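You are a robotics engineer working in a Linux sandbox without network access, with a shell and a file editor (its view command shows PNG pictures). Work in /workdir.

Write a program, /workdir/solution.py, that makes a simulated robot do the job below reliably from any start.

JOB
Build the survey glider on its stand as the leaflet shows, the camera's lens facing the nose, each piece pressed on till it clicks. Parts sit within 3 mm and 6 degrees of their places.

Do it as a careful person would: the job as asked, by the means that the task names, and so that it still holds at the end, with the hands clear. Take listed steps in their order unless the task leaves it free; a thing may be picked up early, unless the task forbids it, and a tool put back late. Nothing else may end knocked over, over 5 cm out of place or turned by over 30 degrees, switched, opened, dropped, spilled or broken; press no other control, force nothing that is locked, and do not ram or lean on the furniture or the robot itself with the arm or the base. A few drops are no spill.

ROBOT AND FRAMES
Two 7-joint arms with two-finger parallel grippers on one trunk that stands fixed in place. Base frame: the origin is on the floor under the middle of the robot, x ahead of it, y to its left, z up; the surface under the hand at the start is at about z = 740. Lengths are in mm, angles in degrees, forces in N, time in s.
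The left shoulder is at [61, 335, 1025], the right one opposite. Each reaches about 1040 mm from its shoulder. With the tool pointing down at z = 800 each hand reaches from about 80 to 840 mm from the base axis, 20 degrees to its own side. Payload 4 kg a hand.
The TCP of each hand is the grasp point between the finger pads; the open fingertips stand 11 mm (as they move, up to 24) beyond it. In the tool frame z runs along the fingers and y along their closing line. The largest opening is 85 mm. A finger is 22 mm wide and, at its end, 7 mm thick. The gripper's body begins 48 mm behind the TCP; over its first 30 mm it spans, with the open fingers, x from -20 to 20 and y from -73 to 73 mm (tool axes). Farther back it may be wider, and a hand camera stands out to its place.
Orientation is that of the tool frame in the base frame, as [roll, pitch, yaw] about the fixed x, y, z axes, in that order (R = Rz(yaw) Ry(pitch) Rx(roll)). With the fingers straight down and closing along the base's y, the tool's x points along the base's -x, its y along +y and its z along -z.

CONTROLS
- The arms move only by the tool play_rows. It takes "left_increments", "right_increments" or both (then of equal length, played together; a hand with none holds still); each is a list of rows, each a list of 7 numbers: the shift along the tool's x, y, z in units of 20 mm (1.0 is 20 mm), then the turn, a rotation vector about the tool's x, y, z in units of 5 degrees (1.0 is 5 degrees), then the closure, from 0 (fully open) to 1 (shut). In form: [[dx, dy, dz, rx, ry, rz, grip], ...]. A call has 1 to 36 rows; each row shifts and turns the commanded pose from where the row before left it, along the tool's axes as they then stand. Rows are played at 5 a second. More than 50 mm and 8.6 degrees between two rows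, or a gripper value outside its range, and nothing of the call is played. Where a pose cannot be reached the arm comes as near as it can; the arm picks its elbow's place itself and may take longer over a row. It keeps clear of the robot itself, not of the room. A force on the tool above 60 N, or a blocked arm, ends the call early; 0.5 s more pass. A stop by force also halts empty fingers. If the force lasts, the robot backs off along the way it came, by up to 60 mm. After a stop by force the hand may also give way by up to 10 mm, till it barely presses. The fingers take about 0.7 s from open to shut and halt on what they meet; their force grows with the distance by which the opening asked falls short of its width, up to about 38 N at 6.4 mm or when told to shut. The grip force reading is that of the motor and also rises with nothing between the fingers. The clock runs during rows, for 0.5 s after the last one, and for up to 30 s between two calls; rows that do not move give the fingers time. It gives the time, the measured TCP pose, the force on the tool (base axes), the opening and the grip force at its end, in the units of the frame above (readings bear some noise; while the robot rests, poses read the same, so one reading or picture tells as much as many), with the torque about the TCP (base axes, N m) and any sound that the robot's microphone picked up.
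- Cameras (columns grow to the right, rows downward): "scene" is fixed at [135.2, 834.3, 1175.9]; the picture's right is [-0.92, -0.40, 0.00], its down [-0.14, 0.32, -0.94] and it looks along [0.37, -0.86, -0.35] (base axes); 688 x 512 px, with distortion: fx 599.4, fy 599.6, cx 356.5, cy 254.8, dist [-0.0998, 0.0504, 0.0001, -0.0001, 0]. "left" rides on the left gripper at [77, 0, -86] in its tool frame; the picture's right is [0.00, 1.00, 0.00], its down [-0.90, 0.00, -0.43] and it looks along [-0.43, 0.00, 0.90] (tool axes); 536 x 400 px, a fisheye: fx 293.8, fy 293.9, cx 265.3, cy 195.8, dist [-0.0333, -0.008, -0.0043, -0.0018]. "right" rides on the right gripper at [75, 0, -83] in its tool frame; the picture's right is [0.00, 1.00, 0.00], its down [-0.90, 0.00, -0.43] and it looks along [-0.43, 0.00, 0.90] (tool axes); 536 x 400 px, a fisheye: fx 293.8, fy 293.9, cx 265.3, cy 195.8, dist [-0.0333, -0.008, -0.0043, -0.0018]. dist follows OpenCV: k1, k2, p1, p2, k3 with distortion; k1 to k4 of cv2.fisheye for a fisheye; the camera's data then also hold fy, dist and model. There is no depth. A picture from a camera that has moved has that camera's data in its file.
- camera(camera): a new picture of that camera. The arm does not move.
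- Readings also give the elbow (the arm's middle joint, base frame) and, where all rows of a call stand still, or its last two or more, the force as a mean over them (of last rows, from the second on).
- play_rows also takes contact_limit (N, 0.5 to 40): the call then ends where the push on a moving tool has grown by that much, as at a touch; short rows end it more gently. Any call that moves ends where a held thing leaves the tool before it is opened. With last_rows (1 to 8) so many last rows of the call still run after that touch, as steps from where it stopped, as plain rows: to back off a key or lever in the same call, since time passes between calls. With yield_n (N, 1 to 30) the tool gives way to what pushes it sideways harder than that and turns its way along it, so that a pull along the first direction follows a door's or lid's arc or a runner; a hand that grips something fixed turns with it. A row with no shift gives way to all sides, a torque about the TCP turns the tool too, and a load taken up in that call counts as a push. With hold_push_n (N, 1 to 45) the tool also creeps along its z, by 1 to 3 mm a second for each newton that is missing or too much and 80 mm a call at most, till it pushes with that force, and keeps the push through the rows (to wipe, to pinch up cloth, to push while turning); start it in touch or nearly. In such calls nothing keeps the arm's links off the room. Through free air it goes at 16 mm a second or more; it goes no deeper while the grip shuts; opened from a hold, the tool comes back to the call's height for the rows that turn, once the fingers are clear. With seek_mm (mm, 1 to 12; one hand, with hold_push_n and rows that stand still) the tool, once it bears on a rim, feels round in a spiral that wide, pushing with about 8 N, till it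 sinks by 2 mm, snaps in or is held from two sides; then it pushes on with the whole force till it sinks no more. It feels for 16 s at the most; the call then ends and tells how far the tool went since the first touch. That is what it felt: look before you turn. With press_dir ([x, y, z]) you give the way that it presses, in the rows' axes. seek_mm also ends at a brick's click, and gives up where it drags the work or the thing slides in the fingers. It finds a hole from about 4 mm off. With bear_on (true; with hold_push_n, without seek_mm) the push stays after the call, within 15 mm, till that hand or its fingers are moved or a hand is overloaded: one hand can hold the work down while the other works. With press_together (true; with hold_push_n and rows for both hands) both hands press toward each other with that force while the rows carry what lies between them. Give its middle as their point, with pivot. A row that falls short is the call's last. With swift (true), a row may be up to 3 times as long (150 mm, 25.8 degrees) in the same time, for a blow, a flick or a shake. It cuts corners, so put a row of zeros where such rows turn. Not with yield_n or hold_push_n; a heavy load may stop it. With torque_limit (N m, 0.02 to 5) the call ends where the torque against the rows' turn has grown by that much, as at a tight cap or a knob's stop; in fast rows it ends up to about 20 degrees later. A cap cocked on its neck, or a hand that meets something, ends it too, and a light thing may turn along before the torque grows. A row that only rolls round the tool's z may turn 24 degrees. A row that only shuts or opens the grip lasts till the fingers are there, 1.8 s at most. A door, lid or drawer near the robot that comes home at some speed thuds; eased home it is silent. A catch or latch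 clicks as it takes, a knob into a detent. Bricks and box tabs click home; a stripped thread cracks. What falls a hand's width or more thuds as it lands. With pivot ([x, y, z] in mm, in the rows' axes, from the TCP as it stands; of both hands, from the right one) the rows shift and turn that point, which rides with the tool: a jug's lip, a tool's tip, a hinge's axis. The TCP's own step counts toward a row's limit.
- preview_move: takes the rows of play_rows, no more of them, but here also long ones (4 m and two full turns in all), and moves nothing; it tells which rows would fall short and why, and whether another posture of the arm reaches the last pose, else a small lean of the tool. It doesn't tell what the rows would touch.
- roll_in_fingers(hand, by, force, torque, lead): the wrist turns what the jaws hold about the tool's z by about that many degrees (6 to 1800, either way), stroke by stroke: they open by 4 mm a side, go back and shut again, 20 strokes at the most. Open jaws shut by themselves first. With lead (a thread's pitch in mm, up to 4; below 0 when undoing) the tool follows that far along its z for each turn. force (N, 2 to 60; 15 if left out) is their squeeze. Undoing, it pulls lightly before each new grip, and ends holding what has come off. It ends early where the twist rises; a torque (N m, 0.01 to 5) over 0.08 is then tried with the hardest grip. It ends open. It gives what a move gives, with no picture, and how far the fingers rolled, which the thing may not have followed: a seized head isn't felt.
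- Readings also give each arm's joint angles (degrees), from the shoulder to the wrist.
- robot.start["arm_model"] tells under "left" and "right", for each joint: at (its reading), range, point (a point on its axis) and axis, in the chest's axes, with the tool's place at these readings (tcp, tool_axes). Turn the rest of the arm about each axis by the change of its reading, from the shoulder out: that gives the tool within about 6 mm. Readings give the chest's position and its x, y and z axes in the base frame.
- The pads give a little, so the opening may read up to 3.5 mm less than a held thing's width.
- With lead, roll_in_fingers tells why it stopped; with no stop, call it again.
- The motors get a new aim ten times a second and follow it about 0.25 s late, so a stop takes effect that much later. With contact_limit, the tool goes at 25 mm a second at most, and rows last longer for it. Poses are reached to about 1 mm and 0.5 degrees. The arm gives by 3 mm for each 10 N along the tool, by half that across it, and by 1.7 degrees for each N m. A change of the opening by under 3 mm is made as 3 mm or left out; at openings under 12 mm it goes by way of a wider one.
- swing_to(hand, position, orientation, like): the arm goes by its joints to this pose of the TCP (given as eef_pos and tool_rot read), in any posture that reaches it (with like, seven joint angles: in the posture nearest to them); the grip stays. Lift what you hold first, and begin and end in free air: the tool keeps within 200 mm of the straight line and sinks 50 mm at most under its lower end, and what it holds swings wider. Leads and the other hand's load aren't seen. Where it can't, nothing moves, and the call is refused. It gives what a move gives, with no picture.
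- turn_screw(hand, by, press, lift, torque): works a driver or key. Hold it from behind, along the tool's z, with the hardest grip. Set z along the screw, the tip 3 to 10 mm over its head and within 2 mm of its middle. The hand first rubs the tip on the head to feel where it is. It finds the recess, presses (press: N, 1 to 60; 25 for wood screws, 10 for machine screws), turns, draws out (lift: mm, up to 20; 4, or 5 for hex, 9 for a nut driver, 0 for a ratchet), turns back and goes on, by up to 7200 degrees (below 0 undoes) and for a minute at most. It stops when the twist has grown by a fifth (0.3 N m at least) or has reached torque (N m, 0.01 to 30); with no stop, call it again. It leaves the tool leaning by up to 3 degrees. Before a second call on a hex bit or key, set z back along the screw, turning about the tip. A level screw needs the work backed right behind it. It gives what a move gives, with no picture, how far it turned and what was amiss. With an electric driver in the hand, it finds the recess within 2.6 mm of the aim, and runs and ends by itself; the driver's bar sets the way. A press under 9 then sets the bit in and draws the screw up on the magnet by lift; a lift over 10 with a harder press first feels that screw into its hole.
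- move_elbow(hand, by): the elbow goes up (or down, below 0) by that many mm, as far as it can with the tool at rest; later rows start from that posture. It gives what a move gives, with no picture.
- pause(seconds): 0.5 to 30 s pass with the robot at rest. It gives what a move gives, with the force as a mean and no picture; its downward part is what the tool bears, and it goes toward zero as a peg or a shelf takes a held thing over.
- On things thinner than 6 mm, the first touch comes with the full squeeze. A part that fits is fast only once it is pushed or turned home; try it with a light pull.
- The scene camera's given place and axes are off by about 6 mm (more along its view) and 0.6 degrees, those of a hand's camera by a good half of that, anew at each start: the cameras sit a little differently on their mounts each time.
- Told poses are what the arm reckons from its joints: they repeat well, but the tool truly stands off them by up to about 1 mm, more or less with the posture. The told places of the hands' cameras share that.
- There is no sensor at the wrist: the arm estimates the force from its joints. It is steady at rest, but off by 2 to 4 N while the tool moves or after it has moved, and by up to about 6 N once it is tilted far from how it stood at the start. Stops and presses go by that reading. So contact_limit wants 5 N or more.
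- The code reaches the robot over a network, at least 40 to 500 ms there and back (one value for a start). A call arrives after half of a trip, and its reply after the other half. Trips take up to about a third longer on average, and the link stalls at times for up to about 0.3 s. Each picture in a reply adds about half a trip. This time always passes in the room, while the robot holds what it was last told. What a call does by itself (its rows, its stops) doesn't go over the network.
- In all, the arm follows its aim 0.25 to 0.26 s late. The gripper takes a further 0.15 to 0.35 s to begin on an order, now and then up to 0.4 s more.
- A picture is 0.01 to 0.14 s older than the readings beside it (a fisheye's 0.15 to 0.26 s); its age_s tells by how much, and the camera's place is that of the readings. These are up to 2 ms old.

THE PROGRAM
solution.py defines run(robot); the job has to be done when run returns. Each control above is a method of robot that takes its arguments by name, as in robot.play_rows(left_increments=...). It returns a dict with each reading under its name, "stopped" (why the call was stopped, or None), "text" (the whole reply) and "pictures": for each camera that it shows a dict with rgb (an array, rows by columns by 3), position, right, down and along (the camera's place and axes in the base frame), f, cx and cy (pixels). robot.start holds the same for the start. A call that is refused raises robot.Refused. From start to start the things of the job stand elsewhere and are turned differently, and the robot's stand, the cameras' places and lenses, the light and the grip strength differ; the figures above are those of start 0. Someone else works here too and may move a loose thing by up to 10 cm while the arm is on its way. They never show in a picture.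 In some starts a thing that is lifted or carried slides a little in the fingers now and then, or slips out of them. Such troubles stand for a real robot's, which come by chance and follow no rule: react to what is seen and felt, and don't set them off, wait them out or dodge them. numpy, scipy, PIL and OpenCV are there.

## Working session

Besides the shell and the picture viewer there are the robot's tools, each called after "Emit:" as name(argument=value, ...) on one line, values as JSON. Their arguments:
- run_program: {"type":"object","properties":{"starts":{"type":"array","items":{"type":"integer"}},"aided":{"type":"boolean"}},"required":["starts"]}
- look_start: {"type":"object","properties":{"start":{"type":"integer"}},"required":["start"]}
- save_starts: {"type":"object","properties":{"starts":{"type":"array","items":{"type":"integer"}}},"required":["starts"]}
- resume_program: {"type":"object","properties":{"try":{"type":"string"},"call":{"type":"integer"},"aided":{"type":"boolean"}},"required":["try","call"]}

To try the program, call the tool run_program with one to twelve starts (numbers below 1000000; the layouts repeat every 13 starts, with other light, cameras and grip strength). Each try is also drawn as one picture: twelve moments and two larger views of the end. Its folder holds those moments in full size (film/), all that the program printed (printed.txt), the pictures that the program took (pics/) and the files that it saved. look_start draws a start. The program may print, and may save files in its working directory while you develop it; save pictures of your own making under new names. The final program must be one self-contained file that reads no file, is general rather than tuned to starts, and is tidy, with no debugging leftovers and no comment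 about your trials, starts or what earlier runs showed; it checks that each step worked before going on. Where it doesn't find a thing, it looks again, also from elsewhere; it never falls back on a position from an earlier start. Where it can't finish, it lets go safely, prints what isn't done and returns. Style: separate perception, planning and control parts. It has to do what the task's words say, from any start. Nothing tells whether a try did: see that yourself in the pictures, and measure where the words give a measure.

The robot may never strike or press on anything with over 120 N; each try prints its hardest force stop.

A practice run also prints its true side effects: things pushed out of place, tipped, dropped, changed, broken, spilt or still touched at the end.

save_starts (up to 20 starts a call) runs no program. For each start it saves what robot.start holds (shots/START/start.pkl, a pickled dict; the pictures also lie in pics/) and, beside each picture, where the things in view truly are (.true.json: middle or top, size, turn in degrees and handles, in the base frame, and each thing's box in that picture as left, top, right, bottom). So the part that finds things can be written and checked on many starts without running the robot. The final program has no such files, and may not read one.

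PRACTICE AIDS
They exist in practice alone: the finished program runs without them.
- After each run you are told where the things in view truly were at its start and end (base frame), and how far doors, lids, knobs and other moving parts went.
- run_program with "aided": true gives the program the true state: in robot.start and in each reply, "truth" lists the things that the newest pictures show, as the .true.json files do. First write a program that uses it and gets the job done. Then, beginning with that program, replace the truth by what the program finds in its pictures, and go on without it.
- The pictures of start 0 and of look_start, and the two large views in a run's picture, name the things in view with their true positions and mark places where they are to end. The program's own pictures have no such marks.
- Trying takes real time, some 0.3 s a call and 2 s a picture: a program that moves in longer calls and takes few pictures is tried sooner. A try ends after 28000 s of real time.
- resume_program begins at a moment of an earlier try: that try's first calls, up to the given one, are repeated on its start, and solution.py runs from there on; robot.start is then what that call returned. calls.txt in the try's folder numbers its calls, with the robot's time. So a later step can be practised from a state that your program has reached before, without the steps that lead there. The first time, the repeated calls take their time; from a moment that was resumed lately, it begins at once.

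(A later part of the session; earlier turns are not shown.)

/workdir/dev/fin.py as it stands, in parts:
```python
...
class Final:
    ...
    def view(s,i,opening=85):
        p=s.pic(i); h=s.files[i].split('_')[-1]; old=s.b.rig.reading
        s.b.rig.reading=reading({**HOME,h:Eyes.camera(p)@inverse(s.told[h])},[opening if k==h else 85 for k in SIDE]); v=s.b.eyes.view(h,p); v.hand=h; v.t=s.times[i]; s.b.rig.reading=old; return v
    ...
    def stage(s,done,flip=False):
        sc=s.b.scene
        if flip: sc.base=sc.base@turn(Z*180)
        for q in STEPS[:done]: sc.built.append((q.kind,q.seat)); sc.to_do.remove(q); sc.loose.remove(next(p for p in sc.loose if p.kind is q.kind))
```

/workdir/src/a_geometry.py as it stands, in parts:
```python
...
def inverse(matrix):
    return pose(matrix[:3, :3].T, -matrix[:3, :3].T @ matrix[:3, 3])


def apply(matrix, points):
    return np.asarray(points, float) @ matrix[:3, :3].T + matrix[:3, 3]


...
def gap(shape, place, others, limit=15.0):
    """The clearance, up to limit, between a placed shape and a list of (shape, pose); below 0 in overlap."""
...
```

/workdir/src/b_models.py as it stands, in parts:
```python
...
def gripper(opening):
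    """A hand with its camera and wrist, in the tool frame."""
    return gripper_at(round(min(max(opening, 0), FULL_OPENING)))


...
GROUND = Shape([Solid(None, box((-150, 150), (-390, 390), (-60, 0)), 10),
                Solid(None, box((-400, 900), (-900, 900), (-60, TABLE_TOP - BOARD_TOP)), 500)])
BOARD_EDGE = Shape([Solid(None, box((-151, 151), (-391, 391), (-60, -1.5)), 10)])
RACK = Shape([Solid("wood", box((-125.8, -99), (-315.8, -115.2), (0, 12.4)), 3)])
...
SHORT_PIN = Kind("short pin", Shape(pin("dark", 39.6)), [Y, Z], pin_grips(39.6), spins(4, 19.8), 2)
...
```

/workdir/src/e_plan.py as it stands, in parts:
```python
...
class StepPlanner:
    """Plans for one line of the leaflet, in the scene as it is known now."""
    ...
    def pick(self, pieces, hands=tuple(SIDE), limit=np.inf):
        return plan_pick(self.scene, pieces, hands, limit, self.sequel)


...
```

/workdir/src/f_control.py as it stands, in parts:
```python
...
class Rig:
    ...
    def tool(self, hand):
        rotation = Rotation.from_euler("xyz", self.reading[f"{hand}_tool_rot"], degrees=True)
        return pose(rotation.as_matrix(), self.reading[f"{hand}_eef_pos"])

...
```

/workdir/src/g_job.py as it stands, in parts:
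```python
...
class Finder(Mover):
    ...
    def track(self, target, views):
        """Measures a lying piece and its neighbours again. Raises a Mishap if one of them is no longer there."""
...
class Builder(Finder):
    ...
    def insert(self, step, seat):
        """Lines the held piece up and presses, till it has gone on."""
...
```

```bash
cd /workdir && cat src/b_models.py | sed -n 1,299p
```

```text
# ======================================================================================================
# Models: the gripper, the workplace and the kit
# ======================================================================================================

TABLE_TOP, BOARD_TOP, FOOT_LEVEL = 740.0, 748.6, 757.8
FULL_OPENING = 85.0


def fingertip(opening):
    """How far the fingertips stand beyond the TCP."""
    return np.sqrt(57.49 ** 2 - (opening / 2 - 5.6) ** 2) - 33.2


def plate(outline, half_thickness):
    """The corners of an outline in y and z, given a thickness along x."""
    return prism(np.array(outline, float), -half_thickness, half_thickness)[:, [2, 0, 1]]


def gripper(opening):
    """A hand with its camera and wrist, in the tool frame."""
    return gripper_at(round(min(max(opening, 0), FULL_OPENING)))


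@functools.lru_cache(None)
def gripper_at(opening):
    h, tip = opening / 2, fingertip(opening)
    knee = (55 + 7 * np.sqrt(opening / FULL_OPENING), -70 - 24 * opening / FULL_OPENING)
    finger = [plate([(h, tip), (h + 7, tip), (h + 7, tip - 37.5), (h, tip - 37.5)], 11),
              plate([(h + 7, tip - 2), (h + 10, tip - 3), (h + 15, tip - 37), (h + 7, tip - 37)], 8),
              plate([(h + 1, tip - 38), (h + 16, tip - 37), (h + 30, tip - 52), (h + 1, tip - 52)], 14),
              plate(np.vstack([circle(6.5, (h + 7, tip - 45), 8), circle(7, (13, -84), 8)]), 19.5),
              plate(np.vstack([circle(7, (h + 26, tip - 57), 8), circle(7, knee, 8), [(24, -96)]]), 14)]
    body = [stack((rounded(28, 32, 5, 4), -72), (circle(38, sides=12), -92), (circle(40, sides=12), -140)),
            prism(circle(48, sides=12), -350, -135),
            box((-54, -30), (-22, 22), (-120, -80)),
            box((30, 84), (-47, 47), (-165, -133))]
    camera = [box((30, 68), (-8, 8), (-122, -98)),
              apply(shift((82, 0, -97)) @ turn((0, -25.5, 0)), box((-16, 16), (-16, 16), (-16, 8)))]
    pieces = finger + [corners * [1, -1, 1] for corners in finger] + body + camera
    return Shape([Solid("dark", corners, 3 if i < 10 else 12) for i, corners in enumerate(pieces)])


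def fingers(opening):
    """What a hand's own camera sees of it."""
    return Shape(gripper(opening).solids[:11])


PADS = Shape([Solid("dark", box((-10, 10), (side * 42.5, side * 49.6), (-26.6, 10.9))) for side in (-1, 1)])


def hub(bottom=0.0, top=19.2):
    """A piece with round ends that goes over two pins."""
    return prism(np.vstack([circle(9.3, (10, 0)), circle(9.3, (-10, 0))]), bottom, top)


def aerofoil(y, front, back, top):
    section = [(0, 2.4), (0, 0.55 * top + 0.5), (0.15, top), (0.4, top), (1, 3.4), (1, 2.4), (0.35, 0)]
    return [(front + share * (back - front), y, z) for share, z in section]


def pin(colour, length):
    shaft = lathe([(5.6, 0.2), (5.9, 0.6), (5.9, length - 0.6), (5.6, length - 0.2)])
    return [Solid(colour, shaft), Solid(colour, lathe([(5.9, 17.4), (7.3, 19), (7.3, 20.6), (5.9, 22.2)]))]


def wing(side, tip_colour, lug):
    tip = [(x, y, z) for y in (186.1, 190.3) for x, z in ((12, 0), (-25.3, 0), (-10.1, 26.6), (-28.3, 26.6))]
    pieces = [("white", aerofoil(25.7, 27, -27.8, 9) + aerofoil(186.1, 12, -25.3, 7.4)),
              ("white", box((-19, 19), (10, 25.7), (0, 19.2))), ("white", hub(*lug)),
              ("white", box((-14, 14), (5, 11), lug)), (tip_colour, tip)]
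    return [Solid(colour, np.multiply(corners, [1, side, 1])) for colour, corners in pieces]


def beam():
    nose = [(x, y * side) for x, y in ((110, 9.3), (120, 6.8), (126, 4.4), (129.6, 0.8)) for side in (-1, 1)]
    rings = [Solid("blue", prism(circle(8.9, (x, 0)), 18, 19.1)) for x in (40, 20, -60, -80)]
    holes = [Solid("hole", prism(circle(6.8, (x, 0), 12), z, z + 0.4), 4)
             for x in (-40, -20, 0, 60, 80) for z in (0, 18.7)]
    return [Solid("red", prism(np.vstack([circle(9.3, (-100, 0)), nose]), 0, 19)), *rings, *holes]


def stand():
    posts = [Solid("grey", prism(circle(8.7, (x, 0)), 9, 49.8)) for x in (-100, 100)]
    pegs = [Solid(None, lathe([(6, 49.8), (6, 66), (4.5, 67.6)], (x, 0))) for x in (-100, 100)]
    return [Solid("grey", prism(rounded(121.6, 37.2, 8.6), 0.4, 9.2), 3), *posts, *pegs]


def tailplane():
    blade = np.array(aerofoil(8, 17.4, -19.1, 7) + aerofoil(72.3, -2, -24.3, 7))
    return [Solid("white", hub()), Solid("white", blade), Solid("white", blade * [1, -1, 1])]


def fin():
    blade = [(x, y, z) for y in (-2.7, 2.7) for x, z in ((18.6, 19.2), (-18.7, 19.2), (-10.2, 69.7), (-29.9, 69.7))]
    return [Solid("red", hub(0, 20)), Solid("red", blade)]


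def canopy():
    layers = ((1, 0), (1, 10), (0.97, 17.8), (0.85, 23), (0.62, 26.7), (0.28, 28.7))
    return [Solid("teal", stack(*[(circle(size, sides=32) * [19.6, 11.6], z) for size, z in layers]))]


def pod():
    body = stack((rounded(14, 12.9, 2), 0.4), (rounded(14, 12.9, 2), 28), (rounded(12.9, 11.8, 2), 29.1))
    return [Solid("yellow", body), Solid("dark", plate(circle(7.6, (0, 18.2)), 3.75) + [17.75, 0, 0]),
            Solid("dark", prism(circle(6.5), 0.35, 1))]


BOARD = Shape([Solid("board", box((-145.3, 145.3), (-385.5, 385.5), (-0.1, 0)), 8)])
GROUND = Shape([Solid(None, box((-150, 150), (-390, 390), (-60, 0)), 10),
                Solid(None, box((-400, 900), (-900, 900), (-60, TABLE_TOP - BOARD_TOP)), 500)])
BOARD_EDGE = Shape([Solid(None, box((-151, 151), (-391, 391), (-60, -1.5)), 10)])
RACK = Shape([Solid("wood", box((-125.8, -99), (-315.8, -115.2), (0, 12.4)), 3)])
BOARD_WITH_RACK = Shape(BOARD.solids + RACK.solids)
LEAFLET = Shape([Solid(colour, [(x, y, z) for y in (-210, 210) for x, z in section], spacing)
                 for colour, section, spacing in (("white", [(0, 8), (2, 8), (148, 265), (150, 265)], 8),
                                                  (None, [(3, 0), (150, 262), (195, 0)], 40))])


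SHIFTING, PASSING, PRESSING = range(3)


@dataclass(eq=False)
class Grip:
    """A way to hold a piece, in the piece's frame: the closing line, the way the fingers point and the spot
    between their tips. use is the most that the grip is good for."""
    use: int
    closing: np.ndarray
    pointing: np.ndarray
    tips: tuple
    width: float
    cost: float = 0.0


@dataclass(eq=False)
class Grasp:
    """A grip made definite: tool is the TCP's pose in the piece's frame. Twins of one grasp share their family."""
    grip: Grip
    tool: np.ndarray
    cost: float
    family: tuple


@dataclass(eq=False)
class Kind:
    """A kind of piece. Its x axis points to the glider's nose, z up, and the origin is under its hole or holes.

    ups are the ways up it can lie, the usual one first; twins are the turns that leave it the same, and mix_ups
    those that leave it looking nearly so.
    """
    name: str
    shape: Shape
    ups: list
    grips: list
    twins: list = field(default_factory=lambda: [np.eye(4)])
    count: int = 1
    mix_ups: list = ()

    @property
    def colour(self):
        return self.shape.solids[0].colour

    def core(self):
        """Some points just inside the parts that have its main colour."""
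        points = np.vstack([solid.skin + 2 * unit(solid.centre - solid.skin) for solid in self.shape.solids
                            if solid.colour == self.colour])
        return np.random.default_rng(0).choice(points, 90)

    def grasps(self):
        """Each grip on each twin, with the camera on either side, straight and leaning about the closing line.

        Those that lean far are only good for getting a piece out from under something.
        """
        leaning = [(grip, lean) for grip in self.grips for lean in (0, 10, -10, 20, -20)]
        leaning += [(replace(grip, use=SHIFTING, cost=grip.cost + 1), lean) for grip in self.grips
                    for lean in (32, -32, 44, -44)]
        found = {}
        for (grip, lean), half, twin in itertools.product(leaning, (0, 180), self.twins):
            tips = frame(grip.closing, grip.pointing, grip.tips) @ shift(-Z * 11 * abs(np.sin(np.radians(lean))))
            tool = twin @ tips @ turn(Z * half) @ turn(Y * lean) @ shift(-Z * fingertip(grip.width))
            grasp = Grasp(grip, tool, grip.cost + abs(lean) / 30, (grip, lean, half))
            found.setdefault(tuple(tool.round(2).ravel()), grasp)
        return list(found.values())

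    def way_up(self, direction):
        """Of the ways up that it can lie, the one nearest to a direction in its own frame."""
        ups = [twin[:3, :3] @ unit(up) for up in self.ups for twin in self.twins]
        return min(ups, key=lambda up: angle(up, direction))

    def resting(self, up):
        """The pose that puts the piece this way up on z = 0, with its middle over the origin."""
        up = unit(up)
        place = turn(unit(cross(up, Z) + 1e-9 * X) * angle(up, Z))
        middle = apply(place, self.shape.centre)
        return shift((-middle[0], -middle[1], -apply(place, self.shape.corners)[:, 2].min())) @ place


def spins(count, flip_about=None):
    """Equal turns about z; with flip_about, also those after a turn end over end about that height."""
    turns = [turn(Z * 360 * i / count) for i in range(count)]
    return turns if flip_about is None else turns + [t @ turn(Y * 180, Z * flip_about) for t in turns]


def turns_about(point, *vectors):
    return [turn(vector, point) for vector in vectors]


def from_sides(use, closing, x, depth, z, width, cost=0.0):
    """The grips from the left and from the right whose tips reach that far beyond the piece's middle plane."""
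    return [Grip(use, closing, side * Y, (x, side * depth, z), width, cost) for side in (-1, 1)]


def beam_grips():
    grips = [Grip(PRESSING, Y, -Z, (x, 0, 4), 18.6, cost) for x, cost in ((5, 0), (-15, 0.3), (25, 0.3))]
    for x in (-45, 60):
        grips += [Grip(PASSING, Y, -Z, (x, 0, 4), 18.6), Grip(PASSING, Y, Z, (x, 0, 15), 18.6),
                  *from_sides(PASSING, Z, x, 5.5, 9.5, 19)]
    return grips


def wing_grips(side, tips):
    return [Grip(PRESSING, X, -Z, (0, side * 5, tips), 38.6), Grip(PRESSING, X, -Z, (0, side * 10, tips), 38.6, 0.4),
            Grip(SHIFTING, X, -Z, (-2.5, side * 75, 0), 50, 2), Grip(PASSING, X, Z, (-2.5, side * 75, 12), 50),
            Grip(SHIFTING, X, -Z, (-4.5, side * 130, 0), 44, 3), Grip(PASSING, X, Z, (-4.5, side * 130, 12), 44, 2)]


def pin_grips(length):
    return [Grip(PRESSING, Y, -Z, (0, 0, 24), 11.8), Grip(PRESSING, Y, -Z, (4, 0, 24), 11.8, 0.3),
            Grip(PASSING, X, -Y, (0, -4.5, 5), 11.8), Grip(PASSING, X, -Y, (0, -4.5, 1), 11.8, 0.3),
            Grip(PASSING, Y, Z, (0, 0, 16.5), 11.8),
            *[Grip(SHIFTING, X, -Y, (0, -4.5, z), 11.8) for z in (34, length - 5)],
            *[Grip(SHIFTING, Z, -Y, (x, -4, length / 2), length, 0.3 + abs(x) / 8) for x in (0, 8, -8)]]


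STAND = Kind("stand", Shape(stand()), [Z], [], spins(2))
FOOT, FOOT_TOP = Shape(STAND.shape.solids[:1]), Shape([Solid(None, prism(rounded(118, 33.5, 8), 9, 9.2), 6)])
BEAM = Kind("beam", Shape(beam()), [Z, Y, -Y, -Z], beam_grips(), mix_ups=turns_about(
    (10, 0, 9.5), 90 * X, 180 * X, 270 * X, 180 * Y, 180 * Z, 180 * unit(Y + Z), 180 * unit(Y - Z)))
GREEN_WING = Kind("green-tipped wing", Shape(wing(-1, "green", (0, 9.8))), [Z, (0, -0.04, -1)], wing_grips(-1, 4))
RED_WING = Kind("red-tipped wing", Shape(wing(1, "red", (9.8, 19.6))), [Z, (0, 0.04, -1)], wing_grips(1, 11.5))
TAILPLANE = Kind("tailplane", Shape(tailplane()), [Z, (0, 0.24, -1), (0, -0.24, -1)],
                 [Grip(PRESSING, Y, -Z, (0, 0, 9.5), 18.6), Grip(PRESSING, X, -Z, (0, 0, 4), 38.6, 1.2),
                  Grip(PASSING, X, Z, (0, 0, 14), 38.6)], mix_ups=turns_about((0, 0, 9.6), 180 * X, 180 * Y, 180 * Z))
FIN = Kind("fin", Shape(fin()), [(0, 1, -0.125), (0, -1, -0.125), Z],
           [Grip(PRESSING, Y, -Z, (0, 0, 5), 18.6), Grip(PRESSING, Y, -Z, (-3, 0, 21.5), 5.4, 0.3),
            *from_sides(PASSING, X, 0, 6.5, 7, 38.6), *from_sides(SHIFTING, Z, -12, 3, 34.8, 69.7, 0.5)],
           mix_ups=[turn(180 * Z)])
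CLAMP = Kind("wing clamp", Shape([Solid("orange", hub())]), [Z, Y],
             [Grip(PRESSING, Y, -Z, (0, 0, 4), 18.6), Grip(PRESSING, X, -Z, (0, 0, 4), 38.6, 1.2),
              Grip(PASSING, X, -Y, (0, -6, 6), 38.6), Grip(SHIFTING, Z, -Y, (0, -6, 9.6), 19.2)], spins(2, 9.6))
POD = Kind("camera pod", Shape(pod()), [Z, Y, -Y, X, -Z],
           [Grip(PRESSING, Y, -Z, (0, 0, 5), 25.8), Grip(PRESSING, Y, -Z, (0, 0, 15), 25.8, 0.6),
            Grip(SHIFTING, X, -Z, (3.75, 0, 8), 35.5), Grip(PASSING, X, Z, (3.75, 0, 24), 35.5),
            Grip(PASSING, Y, Z, (0, 0, 10), 25.8, 0.5), Grip(PASSING, Y, -X, (-9, 0, -1), 25.8),
            Grip(SHIFTING, Z, -X, (-9, 0, 14.7), 28.7), *from_sides(PASSING, X, 3.75, 7, 12, 35.5),
            *from_sides(SHIFTING, Z, 0, 8, 14.7, 28.7)],
           mix_ups=turns_about((0, 0, 14.7), 90 * X, 180 * X, 270 * X, 90 * Z, 180 * Z, 270 * Z))
CANOPY = Kind("canopy", Shape(canopy()), [(0, 1, -0.05), Z, -Z],
              [Grip(PRESSING, Y, -Z, (0, 0, 3), 23.2), Grip(PRESSING, Y, -Z, (0, 0, 7), 23.2, 0.3),
               Grip(PASSING, X, -Y, (0, -7, 7), 39.2), Grip(SHIFTING, Z, -Y, (0, -7, 14.3), 28.7, 0.5),
               Grip(PASSING, X, Z, (0, 0, 17), 39.2)], spins(2))
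LONG_PIN = Kind("long pin", Shape(pin("blue", 59.6)), [(0, 1, -0.038), Z, -Z], pin_grips(59.6), spins(4), 4,
                [turn(180 * Y, 29.8 * Z)])
SHORT_PIN = Kind("short pin", Shape(pin("dark", 39.6)), [Y, Z], pin_grips(39.6), spins(4, 19.8), 2)
PINS = (LONG_PIN, SHORT_PIN)
KINDS = [STAND, GREEN_WING, RED_WING, TAILPLANE, BEAM, FIN, CLAMP, POD, CANOPY, *PINS]


@dataclass(eq=False)
class Step:
    """A line of the leaflet: a piece, its seat in the beam's frame and how far it slides on to get there.

    aside is how far to the left it is held on the way, to keep it off the edge of its neighbour.
    """
    name: str
    kind: Kind
    seat: tuple
    stroke: float
    aside: float = 0.0


def hole(number, height=0.0):
    return 100.0 - 20 * number, 0.0, height


POST_HEIGHT = 50.3
STEPS = [Step("beam on the stand", BEAM, hole(5), 17.6),
         *[Step(f"long pin in hole {n}", LONG_PIN, hole(n), 20) for n in (3, 4, 8, 9)],
         *[Step(f"short pin in hole {n}", SHORT_PIN, hole(n), 20) for n in (1, 6)],
         Step("green-tipped wing", GREEN_WING, hole(3.5, 20), 40),
         Step("red-tipped wing", RED_WING, hole(3.5, 20), 30, 0.6),
         Step("wing clamp", CLAMP, hole(3.5, 40), 20),
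         Step("tailplane", TAILPLANE, hole(8.5, 20), 40),
         Step("fin", FIN, hole(8.5, 40), 20),
         Step("canopy", CANOPY, hole(1, 20), 20),
         Step("camera pod", POD, hole(6, 20), 20)]
```

```bash
cd /workdir && cat > /tmp/a.py <<'E'
import sys; sys.path.insert(0,'/workdir/dev')
from fin import *
F=Final('034_start60'); sc=F.b.scene
for p in sc.loose:
    if p.kind is SHORT_PIN: print(apply(p.place,p.kind.shape.centre).round(1),p.place[:3,2].round(2))
pin=min([p for p in sc.loose if p.kind is SHORT_PIN],key=lambda p:p.place[0,3])
others=[p for p in sc.loose if p.kind is SHORT_PIN and p is not pin]
sc.loose.remove(pin); F.stage(6); sc.loose.append(pin)
vs=[F.view(i,op) for i,c in enumerate(F.calls) for cc,op in ((254,85),(257,31)) if c==cc]
F.b.track(pin,vs); print(apply(pin.place,pin.kind.shape.centre).round(1),pin.place[:3,2].round(2))
P=StepPlanner(sc,sc.to_do[0]); pl=P.pick([pin],['right'])
print(pl.cost,pl.opening,pl.tool.round(2),pl.grasp.grip.use,pl.grasp.grip.width); print('tool in pin',(inverse(pin.place)@pl.tool).round(2)); print('planned',pl.grasp.tool.round(2))
print('last view tool',vs[-1].tool.round(2)); print('rel',(inverse(pl.tool)@vs[-1].tool).round(2))
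for n,t in (('rack',[(RACK,sc.board)]),('edge',[(BOARD_EDGE,sc.board)]),('ground',[(GROUND,sc.board)])):
    print(n,[round(gap(gripper(o),pl.tool,t),1) for o in (pl.opening,pl.grasp.grip.width)],round(gap(pin.kind.shape,pin.place,t),1))
E
python3 /tmp/a.py
```

```text
[ 460.  -363.9  756.2] [ 0.97 -0.25  0.01]
[ 358.7 -320.3  755.9] [ 0.04 -1.   -0.02]
[ 360.2 -318.7  755.9] [ 0.05 -1.   -0.  ]
9.791059030706883 55.6 [[ 1.0000e+00  5.0000e-02 -0.0000e+00  3.6025e+02]
 [ 5.0000e-02 -1.0000e+00  0.0000e+00 -3.1867e+02]
 [ 0.0000e+00 -0.0000e+00 -1.0000e+00  7.7439e+02]
 [ 0.0000e+00  0.0000e+00  0.0000e+00  1.0000e+00]] 0 39.6
tool in pin [[ 1.    0.    0.    0.  ]
 [-0.    0.   -1.   18.51]
 [ 0.    1.   -0.   19.8 ]
 [ 0.    0.    0.    1.  ]]
planned [[ 1.    0.    0.    0.  ]
 [ 0.    0.   -1.   18.51]
 [ 0.    1.    0.   19.8 ]
 [ 0.    0.    0.    1.  ]]
last view tool [[ 2.0000e-02 -1.0000e+00 -1.0000e-02  3.6086e+02]
 [-9.4000e-01 -3.0000e-02  3.4000e-01 -3.5665e+02]
 [-3.4000e-01  0.0000e+00 -9.4000e-01  8.0655e+02]
 [ 0.0000e+00  0.0000e+00  0.0000e+00  1.0000e+00]]
rel [[-2.000e-02 -1.000e+00  0.000e+00 -1.180e+00]
 [ 9.400e-01 -2.000e-02 -3.400e-01  3.796e+01]
 [ 3.400e-01 -0.000e+00  9.400e-01 -3.217e+01]
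 [ 0.000e+00  0.000e+00  0.000e+00  1.000e+00]]
rack [3.5, 3.1] 5.8
edge [7.6, 4.9] 1.5
ground [6.1, 3.4] 0.0
```

```bash
cd /workdir && sed -n 1,201p src/a_geometry.py; cat dev/hooks.py
```

```text
"""Builds the survey glider on its stand.

Every piece is found in the hand cameras by fitting a model of its outline, picked up, passed to the
other hand if it lies on its side, lined up over its seat under both cameras and pressed on till it
clicks. Lengths are in mm, angles in degrees, forces in N; a pose is a 4 x 4 matrix.
"""
import contextlib
import copy
import functools
import heapq
import itertools
import re
from dataclasses import dataclass, field, replace

import cv2
import numpy as np
from scipy.linalg import block_diag
from scipy.ndimage import gaussian_filter, map_coordinates
from scipy.spatial import ConvexHull
from scipy.spatial.transform import Rotation

# ======================================================================================================
# Geometry
# ======================================================================================================

X, Y, Z = np.eye(3)
NEXT, LAST = np.array([1, 2, 0]), np.array([2, 0, 1])


def unit(v):
    v = np.asarray(v, float)
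    return v / np.maximum(np.sqrt((v * v).sum(-1, keepdims=True)), 1e-12)


def cross(a, b):
    """Like np.cross, but much faster on small arrays."""
    a, b = np.asarray(a, float), np.asarray(b, float)
    return a.take(NEXT, -1) * b.take(LAST, -1) - a.take(LAST, -1) * b.take(NEXT, -1)


def pose(rotation=np.eye(3), at=(0, 0, 0)):
    matrix = np.eye(4)
    matrix[:3, :3], matrix[:3, 3] = rotation, at
    return matrix


def shift(v):
    return pose(at=v)


def turn(vector, about=(0, 0, 0)):
    """The turn by a rotation vector (degrees) about a point."""
    rotation = Rotation.from_rotvec(np.radians(vector)).as_matrix()
    return pose(rotation, np.asarray(about, float) - rotation @ about)


def turn_between(a, b):
    """The rotation vector (degrees, base axes) that takes the axes of pose a to those of pose b."""
    return np.degrees(Rotation.from_matrix(b[:3, :3] @ a[:3, :3].T).as_rotvec())


def frame(y, z, at=(0, 0, 0)):
    """The pose with this z axis, and with its y axis as near to y as can be."""
    z = unit(z)
    x = unit(cross(y, z))
    return pose(np.column_stack([x, cross(z, x), z]), at)


def inverse(matrix):
    return pose(matrix[:3, :3].T, -matrix[:3, :3].T @ matrix[:3, 3])


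def apply(matrix, points):
    return np.asarray(points, float) @ matrix[:3, :3].T + matrix[:3, 3]


def angle(a, b):
    return float(np.degrees(np.arccos(np.clip(unit(a) @ unit(b), -1, 1))))


def apart(a, b, point=(0, 0, 0)):
    """How far two poses of a thing differ: the distance at one of its points, and the angle."""
    return float(np.linalg.norm(apply(a, point) - apply(b, point))), float(np.linalg.norm(turn_between(a, b)))


def offset(a, b, point=(0, 0, 0)):
    """The shift of a point and the turn that lead from one pose of a thing to another."""
    return np.r_[apply(b, point) - apply(a, point), turn_between(a, b)]


def ramp(value, low, high):
    return np.clip((value - low) / (high - low), 0, 1)


class Solid:
    """A convex piece of one colour, with its face planes and with points sampled along its edges."""

    def __init__(self, colour, corners, spacing=2.0):
        self.colour, self.corners = colour, np.asarray(corners, float)
        hull = ConvexHull(self.corners)
        self.planes = np.unique(hull.equations.round(6), axis=0)
        self.centre = (self.corners.min(0) + self.corners.max(0)) / 2
        self.radius = np.linalg.norm(self.corners - self.centre, axis=1).max()
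        face, slot = np.nonzero(hull.neighbors > np.arange(len(hull.neighbors))[:, None])
        sides = np.stack([hull.equations[face, :3], hull.equations[hull.neighbors[face, slot], :3]], 1)
        ends = np.stack([hull.simplices[face, (slot + 1) % 3], hull.simplices[face, (slot + 2) % 3]], 1)
        bent = (sides[:, 0] * sides[:, 1]).sum(1) < 0.99999
        sides, ends = sides[bent], ends[bent]
        lengths = np.linalg.norm(self.corners[ends[:, 1]] - self.corners[ends[:, 0]], axis=1)
        counts = np.maximum(1, np.round(lengths / spacing)).astype(int)
        edge = np.repeat(np.arange(len(ends)), counts)
        self.ends, self.sides = ends[edge], sides[edge]
        self.share = np.concatenate([(np.arange(n) + 0.5) / n for n in counts])[:, None]
        span = self.corners[self.ends[:, 1]] - self.corners[self.ends[:, 0]]
        self.points = self.corners[self.ends[:, 0]] + self.share * span
        self.steps = span / counts[edge, None]
        self.skin = np.vstack([self.corners, self.points])

    def distance(self, points):
        """Signed distance of points; too small rather than too large beside an edge."""
        return (points @ self.planes[:, :3].T + self.planes[:, 3]).max(-1)

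    def entry(self, eye, rays):
        """How far each unit ray from the eye goes till it enters; infinite where it misses."""
        result = np.full(len(rays), np.inf)
        offset = self.centre - eye
        near = np.nonzero(offset @ offset - (rays @ offset) ** 2 < self.radius ** 2)[0]
        if len(near):
            slope = rays[near] @ self.planes[:, :3].T
            depth = -(self.planes[:, :3] @ eye + self.planes[:, 3]) / np.where(slope == 0, 1e-12, slope)
            enter = np.where(slope < 0, depth, -np.inf).max(1)
            leave = np.where(slope >= 0, depth, np.inf).min(1)
            result[near] = np.where((enter < leave) & (enter > 0), enter, np.inf)
        return result


class Shape:
    """A rigid thing made of convex solids. The first solid has the thing's main colour."""

    def __init__(self, solids):
        self.solids = solids
        self.corners = np.vstack([solid.corners for solid in solids])
        self.centre = (self.corners.min(0) + self.corners.max(0)) / 2
        self.radius = np.linalg.norm(self.corners - self.centre, axis=1).max()
        self.centres = np.array([solid.centre for solid in solids])
        self.radii = np.array([solid.radius for solid in solids])


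def gap(shape, place, others, limit=15.0):
    """The clearance, up to limit, between a placed shape and a list of (shape, pose); below 0 in overlap."""
    best = limit
    for other, other_place in others:
        there = inverse(other_place) @ place
        centres = apply(there, shape.centres)
        loose = np.linalg.norm(centres[:, None] - other.centres, axis=2) - shape.radii[:, None] - other.radii
        back = inverse(there)
        for i, j in zip(*np.nonzero(loose < best)):
            a, b = shape.solids[i], other.solids[j]
            if b.distance(centres[i]) - a.radius > best or a.distance(apply(back, b.centre)) - b.radius > best:
                continue
            for solid, points in ((b, apply(there, a.skin)), (a, apply(back, b.skin))):
                points = points[((points - solid.centre) ** 2).sum(1) < (solid.radius + max(best, 0)) ** 2]
                if len(points):
                    best = min(best, solid.distance(points).min())
    return float(best)


def first_hit(eye, rays, things):
    """How far each unit ray from the eye goes till it meets one of some (shape, pose); infinite where it misses."""
    return np.min([np.full(len(rays), np.inf)] + [solid.entry(apply(inverse(place), eye), rays @ place[:3, :3])
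                                                  for shape, place in things for solid in shape.solids], 0)


def circle(radius, centre=(0, 0), sides=24):
    around = np.linspace(0, 2 * np.pi, sides, endpoint=False)
    return np.column_stack([np.cos(around), np.sin(around)]) * radius + centre


def rounded(half_x, half_y, radius, sides=16):
    """The outline of a rectangle with round corners."""
    return np.vstack([circle(radius, (sx * (half_x - radius), sy * (half_y - radius)), sides)
                      for sx in (-1, 1) for sy in (-1, 1)])


def stack(*layers):
    """The corners of (outline, height) layers."""
    return np.vstack([np.column_stack([outline, np.full(len(outline), z)]) for outline, z in layers])


def prism(outline, bottom, top):
    return stack((outline, bottom), (outline, top))


def box(xs, ys, zs):
    return np.array(list(itertools.product(xs, ys, zs)), float)


def lathe(profile, centre=(0, 0), sides=24):
    """The corners of a round thing with a profile of (radius, height)."""
    return stack(*[(circle(radius, centre, sides), z) for radius, z in profile])



# ---- DEV HOOKS ----
import pickle as _pk, time as _tm, traceback as _tb, os as _os
_LOG=open('log.txt','w'); _N=[0]; _B=[None]; _FITS=[]; _NF=[0]
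def _log(*a): print(f"{_B[0].rig.reading['t']:6.1f}" if _B[0] else '',*a,file=_LOG,flush=True)
def _p(T): return f"{np.round(T[:3,3],1).tolist()}"
def _draw(traces,px=300,pad=14):
    traces=[t for t in traces if len(t.points)]
    if not traces: return np.zeros((px,px,3),np.uint8)
    v=traces[0].view; U=traces[0].pixels(); c=(U.min(0)+U.max(0))/2; half=max(45,(U.max(0)-U.min(0)).max()/2+pad+(25 if len(traces)>1 else 0)); s=px/2/half
    M=np.array([[s,0,px/2-s*c[0]],[0,s,px/2-s*c[1]]])
    im=cv2.warpAffine(v.rgb,M,(px,px),flags=cv2.INTER_CUBIC); im=(255*np.clip(im/260,0,1)**.75).astype(np.uint8)[:,:,::-1].copy()
    for t in traces:
        for u,e,w in zip(t.pixels(),t.edges,t.trust):
            q=u*s+M[:,2]; cv2.circle(im,(int(q[0]*8),int(q[1]*8)),6,(255,0,255) if t is traces[0] else (255,160,0),-1,cv2.LINE_AA,3)
    return im
def _shot(tag,bodies):
    views=[]
    for t in bodies[0].traces or []:
        if t.view not in views: views.append(t.view)
    for v in views[-2:]:
        im=_draw([t for b in bodies for t in b.traces if t.view is v]); _N[0]+=1
        txt=f"{_N[0]} {tag} "+' '.join(f'{b.support:.2f}' for b in bodies)
        cv2.putText(im,txt,(4,14),0,.45,(0,0,0),3); cv2.putText(im,txt,(4,14),0,.45,(255,255,255),1)
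        cv2.imwrite(f'ov_{_N[0]:04d}.jpg',im,[1,88])
    return _N[0]
_fit0=fit
def fit(bodies,*a,**k):
    _NF[0]+=1; _fit0(bodies,*a,**k); _FITS.append(list(bodies)); del _FITS[:-40]
def _wrap(cls,name,before=None,after=None):
    f=getattr(cls,name)
    def g(self,*a,**k):
        c=_tm.process_time(); st=before(self,*a,**k) if before else None
        try: r=f(self,*a,**k)
        except Exception as e:
            if not getattr(e,'_l',0): e._l=1; _log('  EXC',name,repr(e))
            if after and name.startswith('sight'): after(self,None,st,*a,**k)
            raise
        if after: after(self,r,st,*a,**k)
        return r
    setattr(cls,name,g)
def _g(g): return f"{g.grip.tips}{'XYZ'[np.abs(g.grip.closing).argmax()]} lean{g.family[1]}"
def _mv(self,r,st,hand,goal,*a,**k):
    d=apart(self.tool(hand),goal); dj=np.abs(self.joints(hand)-posture(hand,self.tool(hand)).joints).max()
    if not r or self.reading['stopped'] or dj>75 or d[0]>2: _log('   move',hand,_p(goal),'off',np.round(d,1),'dj',round(dj),self.joints(hand).round().tolist(),(self.reading['stopped'] or '').split(';')[0][:90], [l for l in self.reading['text'].split('\n') if 'reach' in l or 'heard' in l])
_wrap(Rig,'move',after=_mv)
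_wrap(Rig,'can_go',after=lambda s,r,st,h,legs:r or _log('   preview no',h,len(legs),_p(legs[-1][0]),_PV[0][:200]))
_PV=['']
_wrap(Builder,'watch',after=lambda s,r,st,h,p:_log('  watch',h,_p(s.rig.tool(h)),'eye',(apply(s.rig.tool(h),s.eyes.mount[h][:3,3])-p).round().tolist(),'setbacks',len(s.scene.setbacks)))
_wrap(Rig,'swing',after=lambda s,r,st,h,g:_log('   swing',h,r))
_play0=Rig.play
def _play(self,hand,rows,**o):
    t0=self.tool(hand)
    try: return _play0(self,hand,rows,**o)
    finally:
        R=self.reading; hl=[l for l in R['text'].split('\n') if 'heard' in l or 'since the first' in l]
        if 'hold_push_n' in o or o.get('contact_limit',0)>20: _log('   PRESS',o.get('hold_push_n'),o.get('seek_mm'),'moved',(self.tool(hand)[:3,3]-t0[:3,3]).round(1),'F',R[hand+'_contact_force'],'w',R[hand+'_grip_width'],hl,(R['stopped'] or '').split(': ',1)[-1].split(';')[0][:60])
        elif hl or np.linalg.norm(R[hand+'_contact_force'])>9 or 'left the' in (R['stopped'] or ''): _log('   note',hand,_p(self.tool(hand)),'F',R[hand+'_contact_force'],'w',R[hand+'_grip_width'],hl,R['stopped'] or '')
Rig.play=_play
_wrap(Builder,'carry_out',before=lambda s,step:(_log('==',step.name,f'cpu {_tm.process_time():.0f}',f'mem {__import__("resource").getrusage(0).ru_maxrss//1000}'),_save(s)))
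_wrap(Builder,'take',before=lambda s,p,q=None:_log(' take',p.hand,p.piece.kind.name,_p(p.piece.place),_g(p.grasp),f'c{p.cost:.1f} open{p.opening:.0f}','' if q else 'ASIDE'))
_wrap(Builder,'hand_over',before=lambda s,m:_log(' hand_over',_p(m.place),_g(m.grasp),f'c{m.cost:.1f}'))
_wrap(Builder,'put_down',before=lambda s:_log(' put_down'))
_wrap(Builder,'search',before=lambda s:_log(' search',[p.kind.name for p in s.scene.missing()]))
_wrap(Builder,'seat',before=lambda s,step,seat:_log(' seat',s.scene.hold.hand,_p(s.scene.base@seat)))
_wrap(Builder,'close_on',after=lambda s,r,st,h,k,t,w:_log('  closed',h,s.rig.opening(h),'for',w))
def _idf(s,r,st,views,least): 
    for p in st:
        _log('  found' if p.place is not None else '  not found',p.kind.name,_p(p.place) if p.place is not None else '',p.place[2,:3].round(2) if p.place is not None else '')
_wrap(Builder,'identify',before=lambda s,*a:s.scene.missing(),after=_idf)
_rm0=remeasure; _RM=[]
def remeasure(kind,place,views,blockers):
    b=_rm0(kind,place,views,blockers); _RM.append((kind,place,b)); return b
_tr0=Builder.track
def _track(s,target,views):
    del _RM[:]
    try: _tr0(s,target,views)
    finally:
        if _RM:
            k,p,b=_RM[0]; n=_shot('track',[b]); _log(f'  track#{n}',' | '.join(f"{k.name} {b.support:.2f}/{support_in(b,views[-1]):.2f} d{(apply(b.place,k.shape.centre)-apply(p,k.shape.centre)).round(1).tolist()} a{apart(p,b.place)[1]:.0f}" for k,p,b in _RM[:4]))
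Builder.track=_track
_hb0=held_body; _HB=[None]; _GB=[None]
def held_body(*a): n=_NF[0]; r=_hb0(*a); _HB[0]=r[0]; r[0].n=_NF[0]-n; return r
_rp0=mix_up_of; _RP=['']
def mix_up_of(kind,body,*a):
    r=_rp0(kind,body,*a); n=len(kind.mix_ups)
    if n: _RP[0]=f' flip{max(f[0].evidence for f in _FITS[-n:])-body.evidence:.0f}'
    return r
_gb0=glider_body
def glider_body(*a): _GB[0]=_gb0(*a); return _GB[0]
def _sh(s,r,st,*hands,with_glider=False):
    H=s.scene.hold; b=_HB[0]
    if b is None: _log('  held: glider lost',_GB[0].support,_shot('glider',[_GB[0]])); return
    bs=[b]
    if with_glider:
        g=copy.copy(_GB[0]); g.traces=[copy.copy(t) for t in g.traces]; bs.append(g)
        for t,u in zip(g.traces,b.traces): t.view=u.view
    n=_shot('held',bs); d=H.inside@inverse(st[0]); x=''
    if with_glider and s.scene.base is not None:
        rel=inverse(s.scene.base)@b.place; x=f" G{g.support:.2f} d{(s.scene.base[:3,3]-st[1][:3,3]).round(1).tolist()} @{_p(rel)} tilt{angle(rel[:3,2],Z):.1f} yaw{np.degrees(np.arctan2(rel[1,0],rel[0,0])):.1f}"
    _log(f'  held#{n}',''.join(h[0] for h in hands),[round(support_in(b,t.view),2) for t in b.traces],f'n{b.n}',(apply(d,15*Z)-15*Z).round(1).tolist(),turn_between(np.eye(4),d).round(1).tolist(),x+_RP[0]); _RP[0]=''
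def _shb(s,*a,**k): _HB[0]=None; return s.scene.hold.inside.copy(),s.scene.base
_wrap(Builder,'sight_held',before=_shb,after=_sh)
_sb0=seated_body
def seated_body(step,place,views,blockers):
    g=_GB[0]; b=_sb0(step,place,views,blockers); n=_shot('seated',[b,g]); _log(f'  seated#{n}',round(b.support,2),round(g.support,2),_p(inverse(place)@b.place),turn_between(place,b.place).round(1).tolist()); return b
def _state(s):
    sc=s.scene; H=sc.hold
    return dict(call=_CALLS[0],board=sc.board,leaflet=sc.leaflet,base=sc.base,done=len(STEPS)-len(sc.to_do),loose=[(p.kind.name,p.place) for p in sc.loose],told=s.eyes.told,mount=s.eyes.mount,green=s.eyes.green,aim=s.rig.aim,closure=s.rig.closure,
        hold=H and (H.hand,sc.loose.index(H.piece),H.inside,[i for i,g in enumerate(H.piece.kind.grips) if g.tips==H.grip.tips and (g.closing==H.grip.closing).all()][0],H.passed),reading={k:v for k,v in s.rig.reading.items() if k!='pictures'})
_SF=open('sights.pkl','wb'); _PICS=[]
def _dumped(name):
    f=getattr(Builder,name)
    def g(s,*a,**k):
        st=_pk.dumps(_state(s)); n0=_N[0]; del _PICS[:]
        try: return f(s,*a,**k)
        finally: _pk.dump((name,n0+1,[STEPS.index(x) if isinstance(x,Step) else x for x in a],k,st,list(_PICS)),_SF); _SF.flush()
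    setattr(Builder,name,g)
_dumped('sight_held'); _dumped('sight_seated')
_CALLS=[0]; _JF=open("calls.pkl","wb")
def _save(s):
    st=_state(s)
    _pk.dump(st,open(f'state_{st["done"]:02d}.pkl','wb')); _log('   state',st['done'],'call',_CALLS[0])
class _Counting:
    def __init__(s,r): s.__dict__['r']=r
    def __getattr__(s,n):
        f=getattr(s.r,n)
        if n in('play_rows','swing_to','camera','pause','preview_move','move_elbow'):
            def g(*a,**k):
                r=f(*a,**k); _CALLS[0]+=1
                if 'left_elbow' in r: _pk.dump((n,k,{q:v for q,v in r.items() if q!='pictures'}),_JF); _JF.flush()
                if n=='camera': _PICS.append({h:{**p,'rgb':cv2.imencode('.png',p['rgb'])[1]} for h,p in r['pictures'].items()})
                if n=='preview_move': _PV[0]=r['text']
                if n=='move_elbow': _log('   elbow',k,r[k['hand']+'_joint angles'],r['stopped'] or '')
                return r
            return g
        return f
_init0=Builder.__init__
def _init(s,robot):
    if _STATE:
        st=_pk.loads(_STATE); _CALLS[0]=st['call']
        r=robot.play_rows(left_increments=[[0]*6+[st['closure']['left']]]); r['pictures']={h:robot.camera(camera=h)['pictures'][h] for h in SIDE}; robot.__dict__['start']=r
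    _init0(s,robot); _B[0]=s
    if _STATE:
        sc=s.scene; sc.board,sc.leaflet,sc.base=st['board'],st['leaflet'],st['base']; sc.built+=[(q.kind,q.seat) for q in STEPS[:st['done']]]; sc.to_do=STEPS[st['done']:]
        sc.loose=[Piece([k for k in KINDS if k.name==n][0],p) for n,p in st['loose']]; s.eyes.told,s.eyes.mount,s.eyes.green=st['told'],st['mount'],st['green']; s.rig.aim,s.rig.closure=st['aim'] or s.rig.aim,st['closure']; s.survey=lambda:None
        if st.get('lost') is not None: s.last_sighting=st['lost']
        if st.get('hold'): h,i,ins,gi,ps=st['hold']; sc.hold=Hold(h,sc.loose[i],ins,sc.loose[i].kind.grips[gi],ps)
    if _UNTIL: s.scene.to_do=[q for q in s.scene.to_do]
Builder.__init__=_init
_co0=Builder.carry_out
def _co(s,step):
    if _UNTIL is not None and STEPS.index(step)>=_UNTIL: _save(s); raise GiveUp('dev stop')
    return _co0(s,step)
Builder.carry_out=_co
_rc0=Builder.recover; _MIS=[0]
def _rc(s,m,**k):
    _MIS[0]+=1; _pk.dump(_state(s),open(f'mishap_{_MIS[0]}.pkl','wb'))
    if _MIS[0]>9: raise GiveUp('dev: too many mishaps')
    return _rc0(s,m,**k)
Builder.recover=_rc
_run0=run
def run(robot):
    try: _run0(_Counting(robot))
    except Exception: _tb.print_exc(file=_LOG); _LOG.flush(); raise
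    _log('end cpu',round(_tm.process_time()))
```

```bash
cd /workdir && for r in 019_start9 020_start28 021_start23 021_start27 029_start48 029_start52; do echo == $r; grep -B5 "Slip(" runs/$r/log.txt | cut -c1-200; done
```

```text
== 019_start9
 482.8   held#76 lr [0.8, 1.0] n1 [0.6, -0.5, -1.2] [0.0, 1.2, -0.9] 
 488.6   closed left 12.0 for 11.8
 492.4   held#78 lr [0.66, 0.79] n11 [-0.9, -0.2, -1.0] [-0.4, 0.6, 0.2] 
 492.4  seat left [379.8, -10.5, 838.6]
 498.8    note left [403.9, -53.5, 881.8] F [0.2, -0.1, -0.8] w 0.0 ['heard: thud'] stopped in row 17 (left hand): the held thing left the tool; the commanded pose is now the measured one
 498.8   EXC move Slip('the piece has slipped out of the fingers')
== 020_start28
 217.0   held#48 lr [0.77, 0.88] n1 [-0.7, 0.8, -0.2] [-0.2, 0.3, 1.1]  flip-36
 221.7   closed left 11.6 for 11.8
 224.6   held#50 lr [0.68, 0.78] n11 [1.7, 0.0, 2.2] [0.2, -0.5, 0.1] 
 224.6  seat left [598.6, -10.4, 798.8]
 228.1    note left [598.6, -35.8, 884.3] F [0.7, -0.2, -1.6] w 0.0 [] stopped in row 12 (left hand): the held thing left the tool; the commanded pose is now the measured one
 228.1   EXC move Slip('the piece has slipped out of the fingers')
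--
 310.8   track#66 long pin 0.91/0.91 d[-0.6, -7.0, 4.6] a175
 313.1   track#68 long pin 0.71/0.80 d[0.9, 1.3, -2.5] a6
 314.5   track#70 long pin 0.93/0.93 d[0.6, -1.9, 2.2] a2
 318.7   closed right 10.8 for 11.8
 319.6    note right [584.1, -84.6, 800.2] F [0.2, 0.4, -0.1] w 0.0 [] stopped in row 3 (right hand): the held thing left the tool; the commanded pose is now the measured one
 319.6   EXC move Slip('the piece has slipped out of the fingers')
== 021_start23
 216.0   held#30 rl [0.85, 0.75] n11 [1.7, 0.3, -1.3] [0.0, -0.5, 0.4]  flip-15
 222.4   closed right 11.6 for 11.8
 225.7   held#32 rl [0.72, 0.87] n11 [1.0, 0.3, 0.6] [-0.1, -0.0, -0.2] 
 225.7  seat right [388.2, -59.5, 799.4]
 241.3    note right [374.7, -132.4, 893.6] F [-1.0, -1.2, 1.1] w 0.0 ['heard: thud'] stopped in row 24 (right hand): the held thing left the tool; the commanded pose is now the measured one
 241.3   EXC move Slip('the piece has slipped out of the fingers')
--
 676.3   track#123 red-tipped wing 0.81/0.79 d[0.1, 0.0, 0.2] a0 | tailplane 0.88/0.91 d[-0.5, 1.1, -1.2] a3
 681.0   closed right 38.4 for 38.6
 682.8   held#124 r [0.77] n1 [0.6, 0.1, 1.1] [0.1, -0.1, 0.2] 
 682.8  seat right [378.9, -60.1, 818.4]
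 685.1    note right [389.7, -78.2, 896.4] F [-2.6, -1.7, 1.2] w 0.0 [] stopped in row 6 (right hand): the held thing left the tool; the commanded pose is now the measured one
 685.1   EXC move Slip('the piece has slipped out of the fingers')
== 021_start27
 159.3   track#31 long pin 0.77/0.84 d[0.0, -0.1, 0.0] a2
 163.6   closed right 11.6 for 11.8
 165.0   held#32 r [0.84] n1 [0.8, 0.2, -0.6] [-0.1, -2.4, -0.3] 
 165.0  hand_over [521.3, 132.9, 835.1] (0, 0, 24)Y lean0 c0.5
 167.9    note right [259.8, 24.6, 807.3] F [2.8, -1.7, 0.3] w 0.0 ['heard: thud'] stopped in row 4 (right hand): the held thing left the tool; the commanded pose is now the measured one
 167.9   EXC move Slip('the piece has slipped out of the fingers')
== 029_start48
 200.1   closed left 11.7 for 11.8
 203.9   held#21 lr [0.65, 0.69] n11 [2.5, 0.3, 0.7] [0.3, -2.0, -0.2] 
 203.9  seat left [417.5, -10.0, 799.3]
 203.9    elbow {'hand': 'left', 'by': 53.94395681621222} [-2.0, 66.1, -50.6, 101.8, -87.5, 14.1, 70.2] 
 212.8    note left [442.5, -76.5, 874.0] F [-1.0, 0.1, -0.9] w 0.0 [] stopped in row 17 (left hand): the held thing left the tool; the commanded pose is now the measured one
 212.8   EXC move Slip('the piece has slipped out of the fingers')
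== 029_start52
 448.6   track#89 short pin 0.79/0.77 d[0.5, 0.1, 0.8] a1
 453.3   closed right 11.5 for 11.8
 455.0   held#90 r [0.7] n1 [-0.6, 0.2, 0.2] [-0.2, -0.1, -0.2] 
 455.0  hand_over [449.9, -120.4, 865.6] (0, 0, 24)Y lean0 c0.2
 458.8    note right [442.1, -140.6, 826.4] F [-1.8, 0.0, -1.8] w 0.0 [] stopped in row 11 (right hand): the held thing left the tool; the commanded pose is now the measured one
 458.8   EXC move Slip('the piece has slipped out of the fingers')
```

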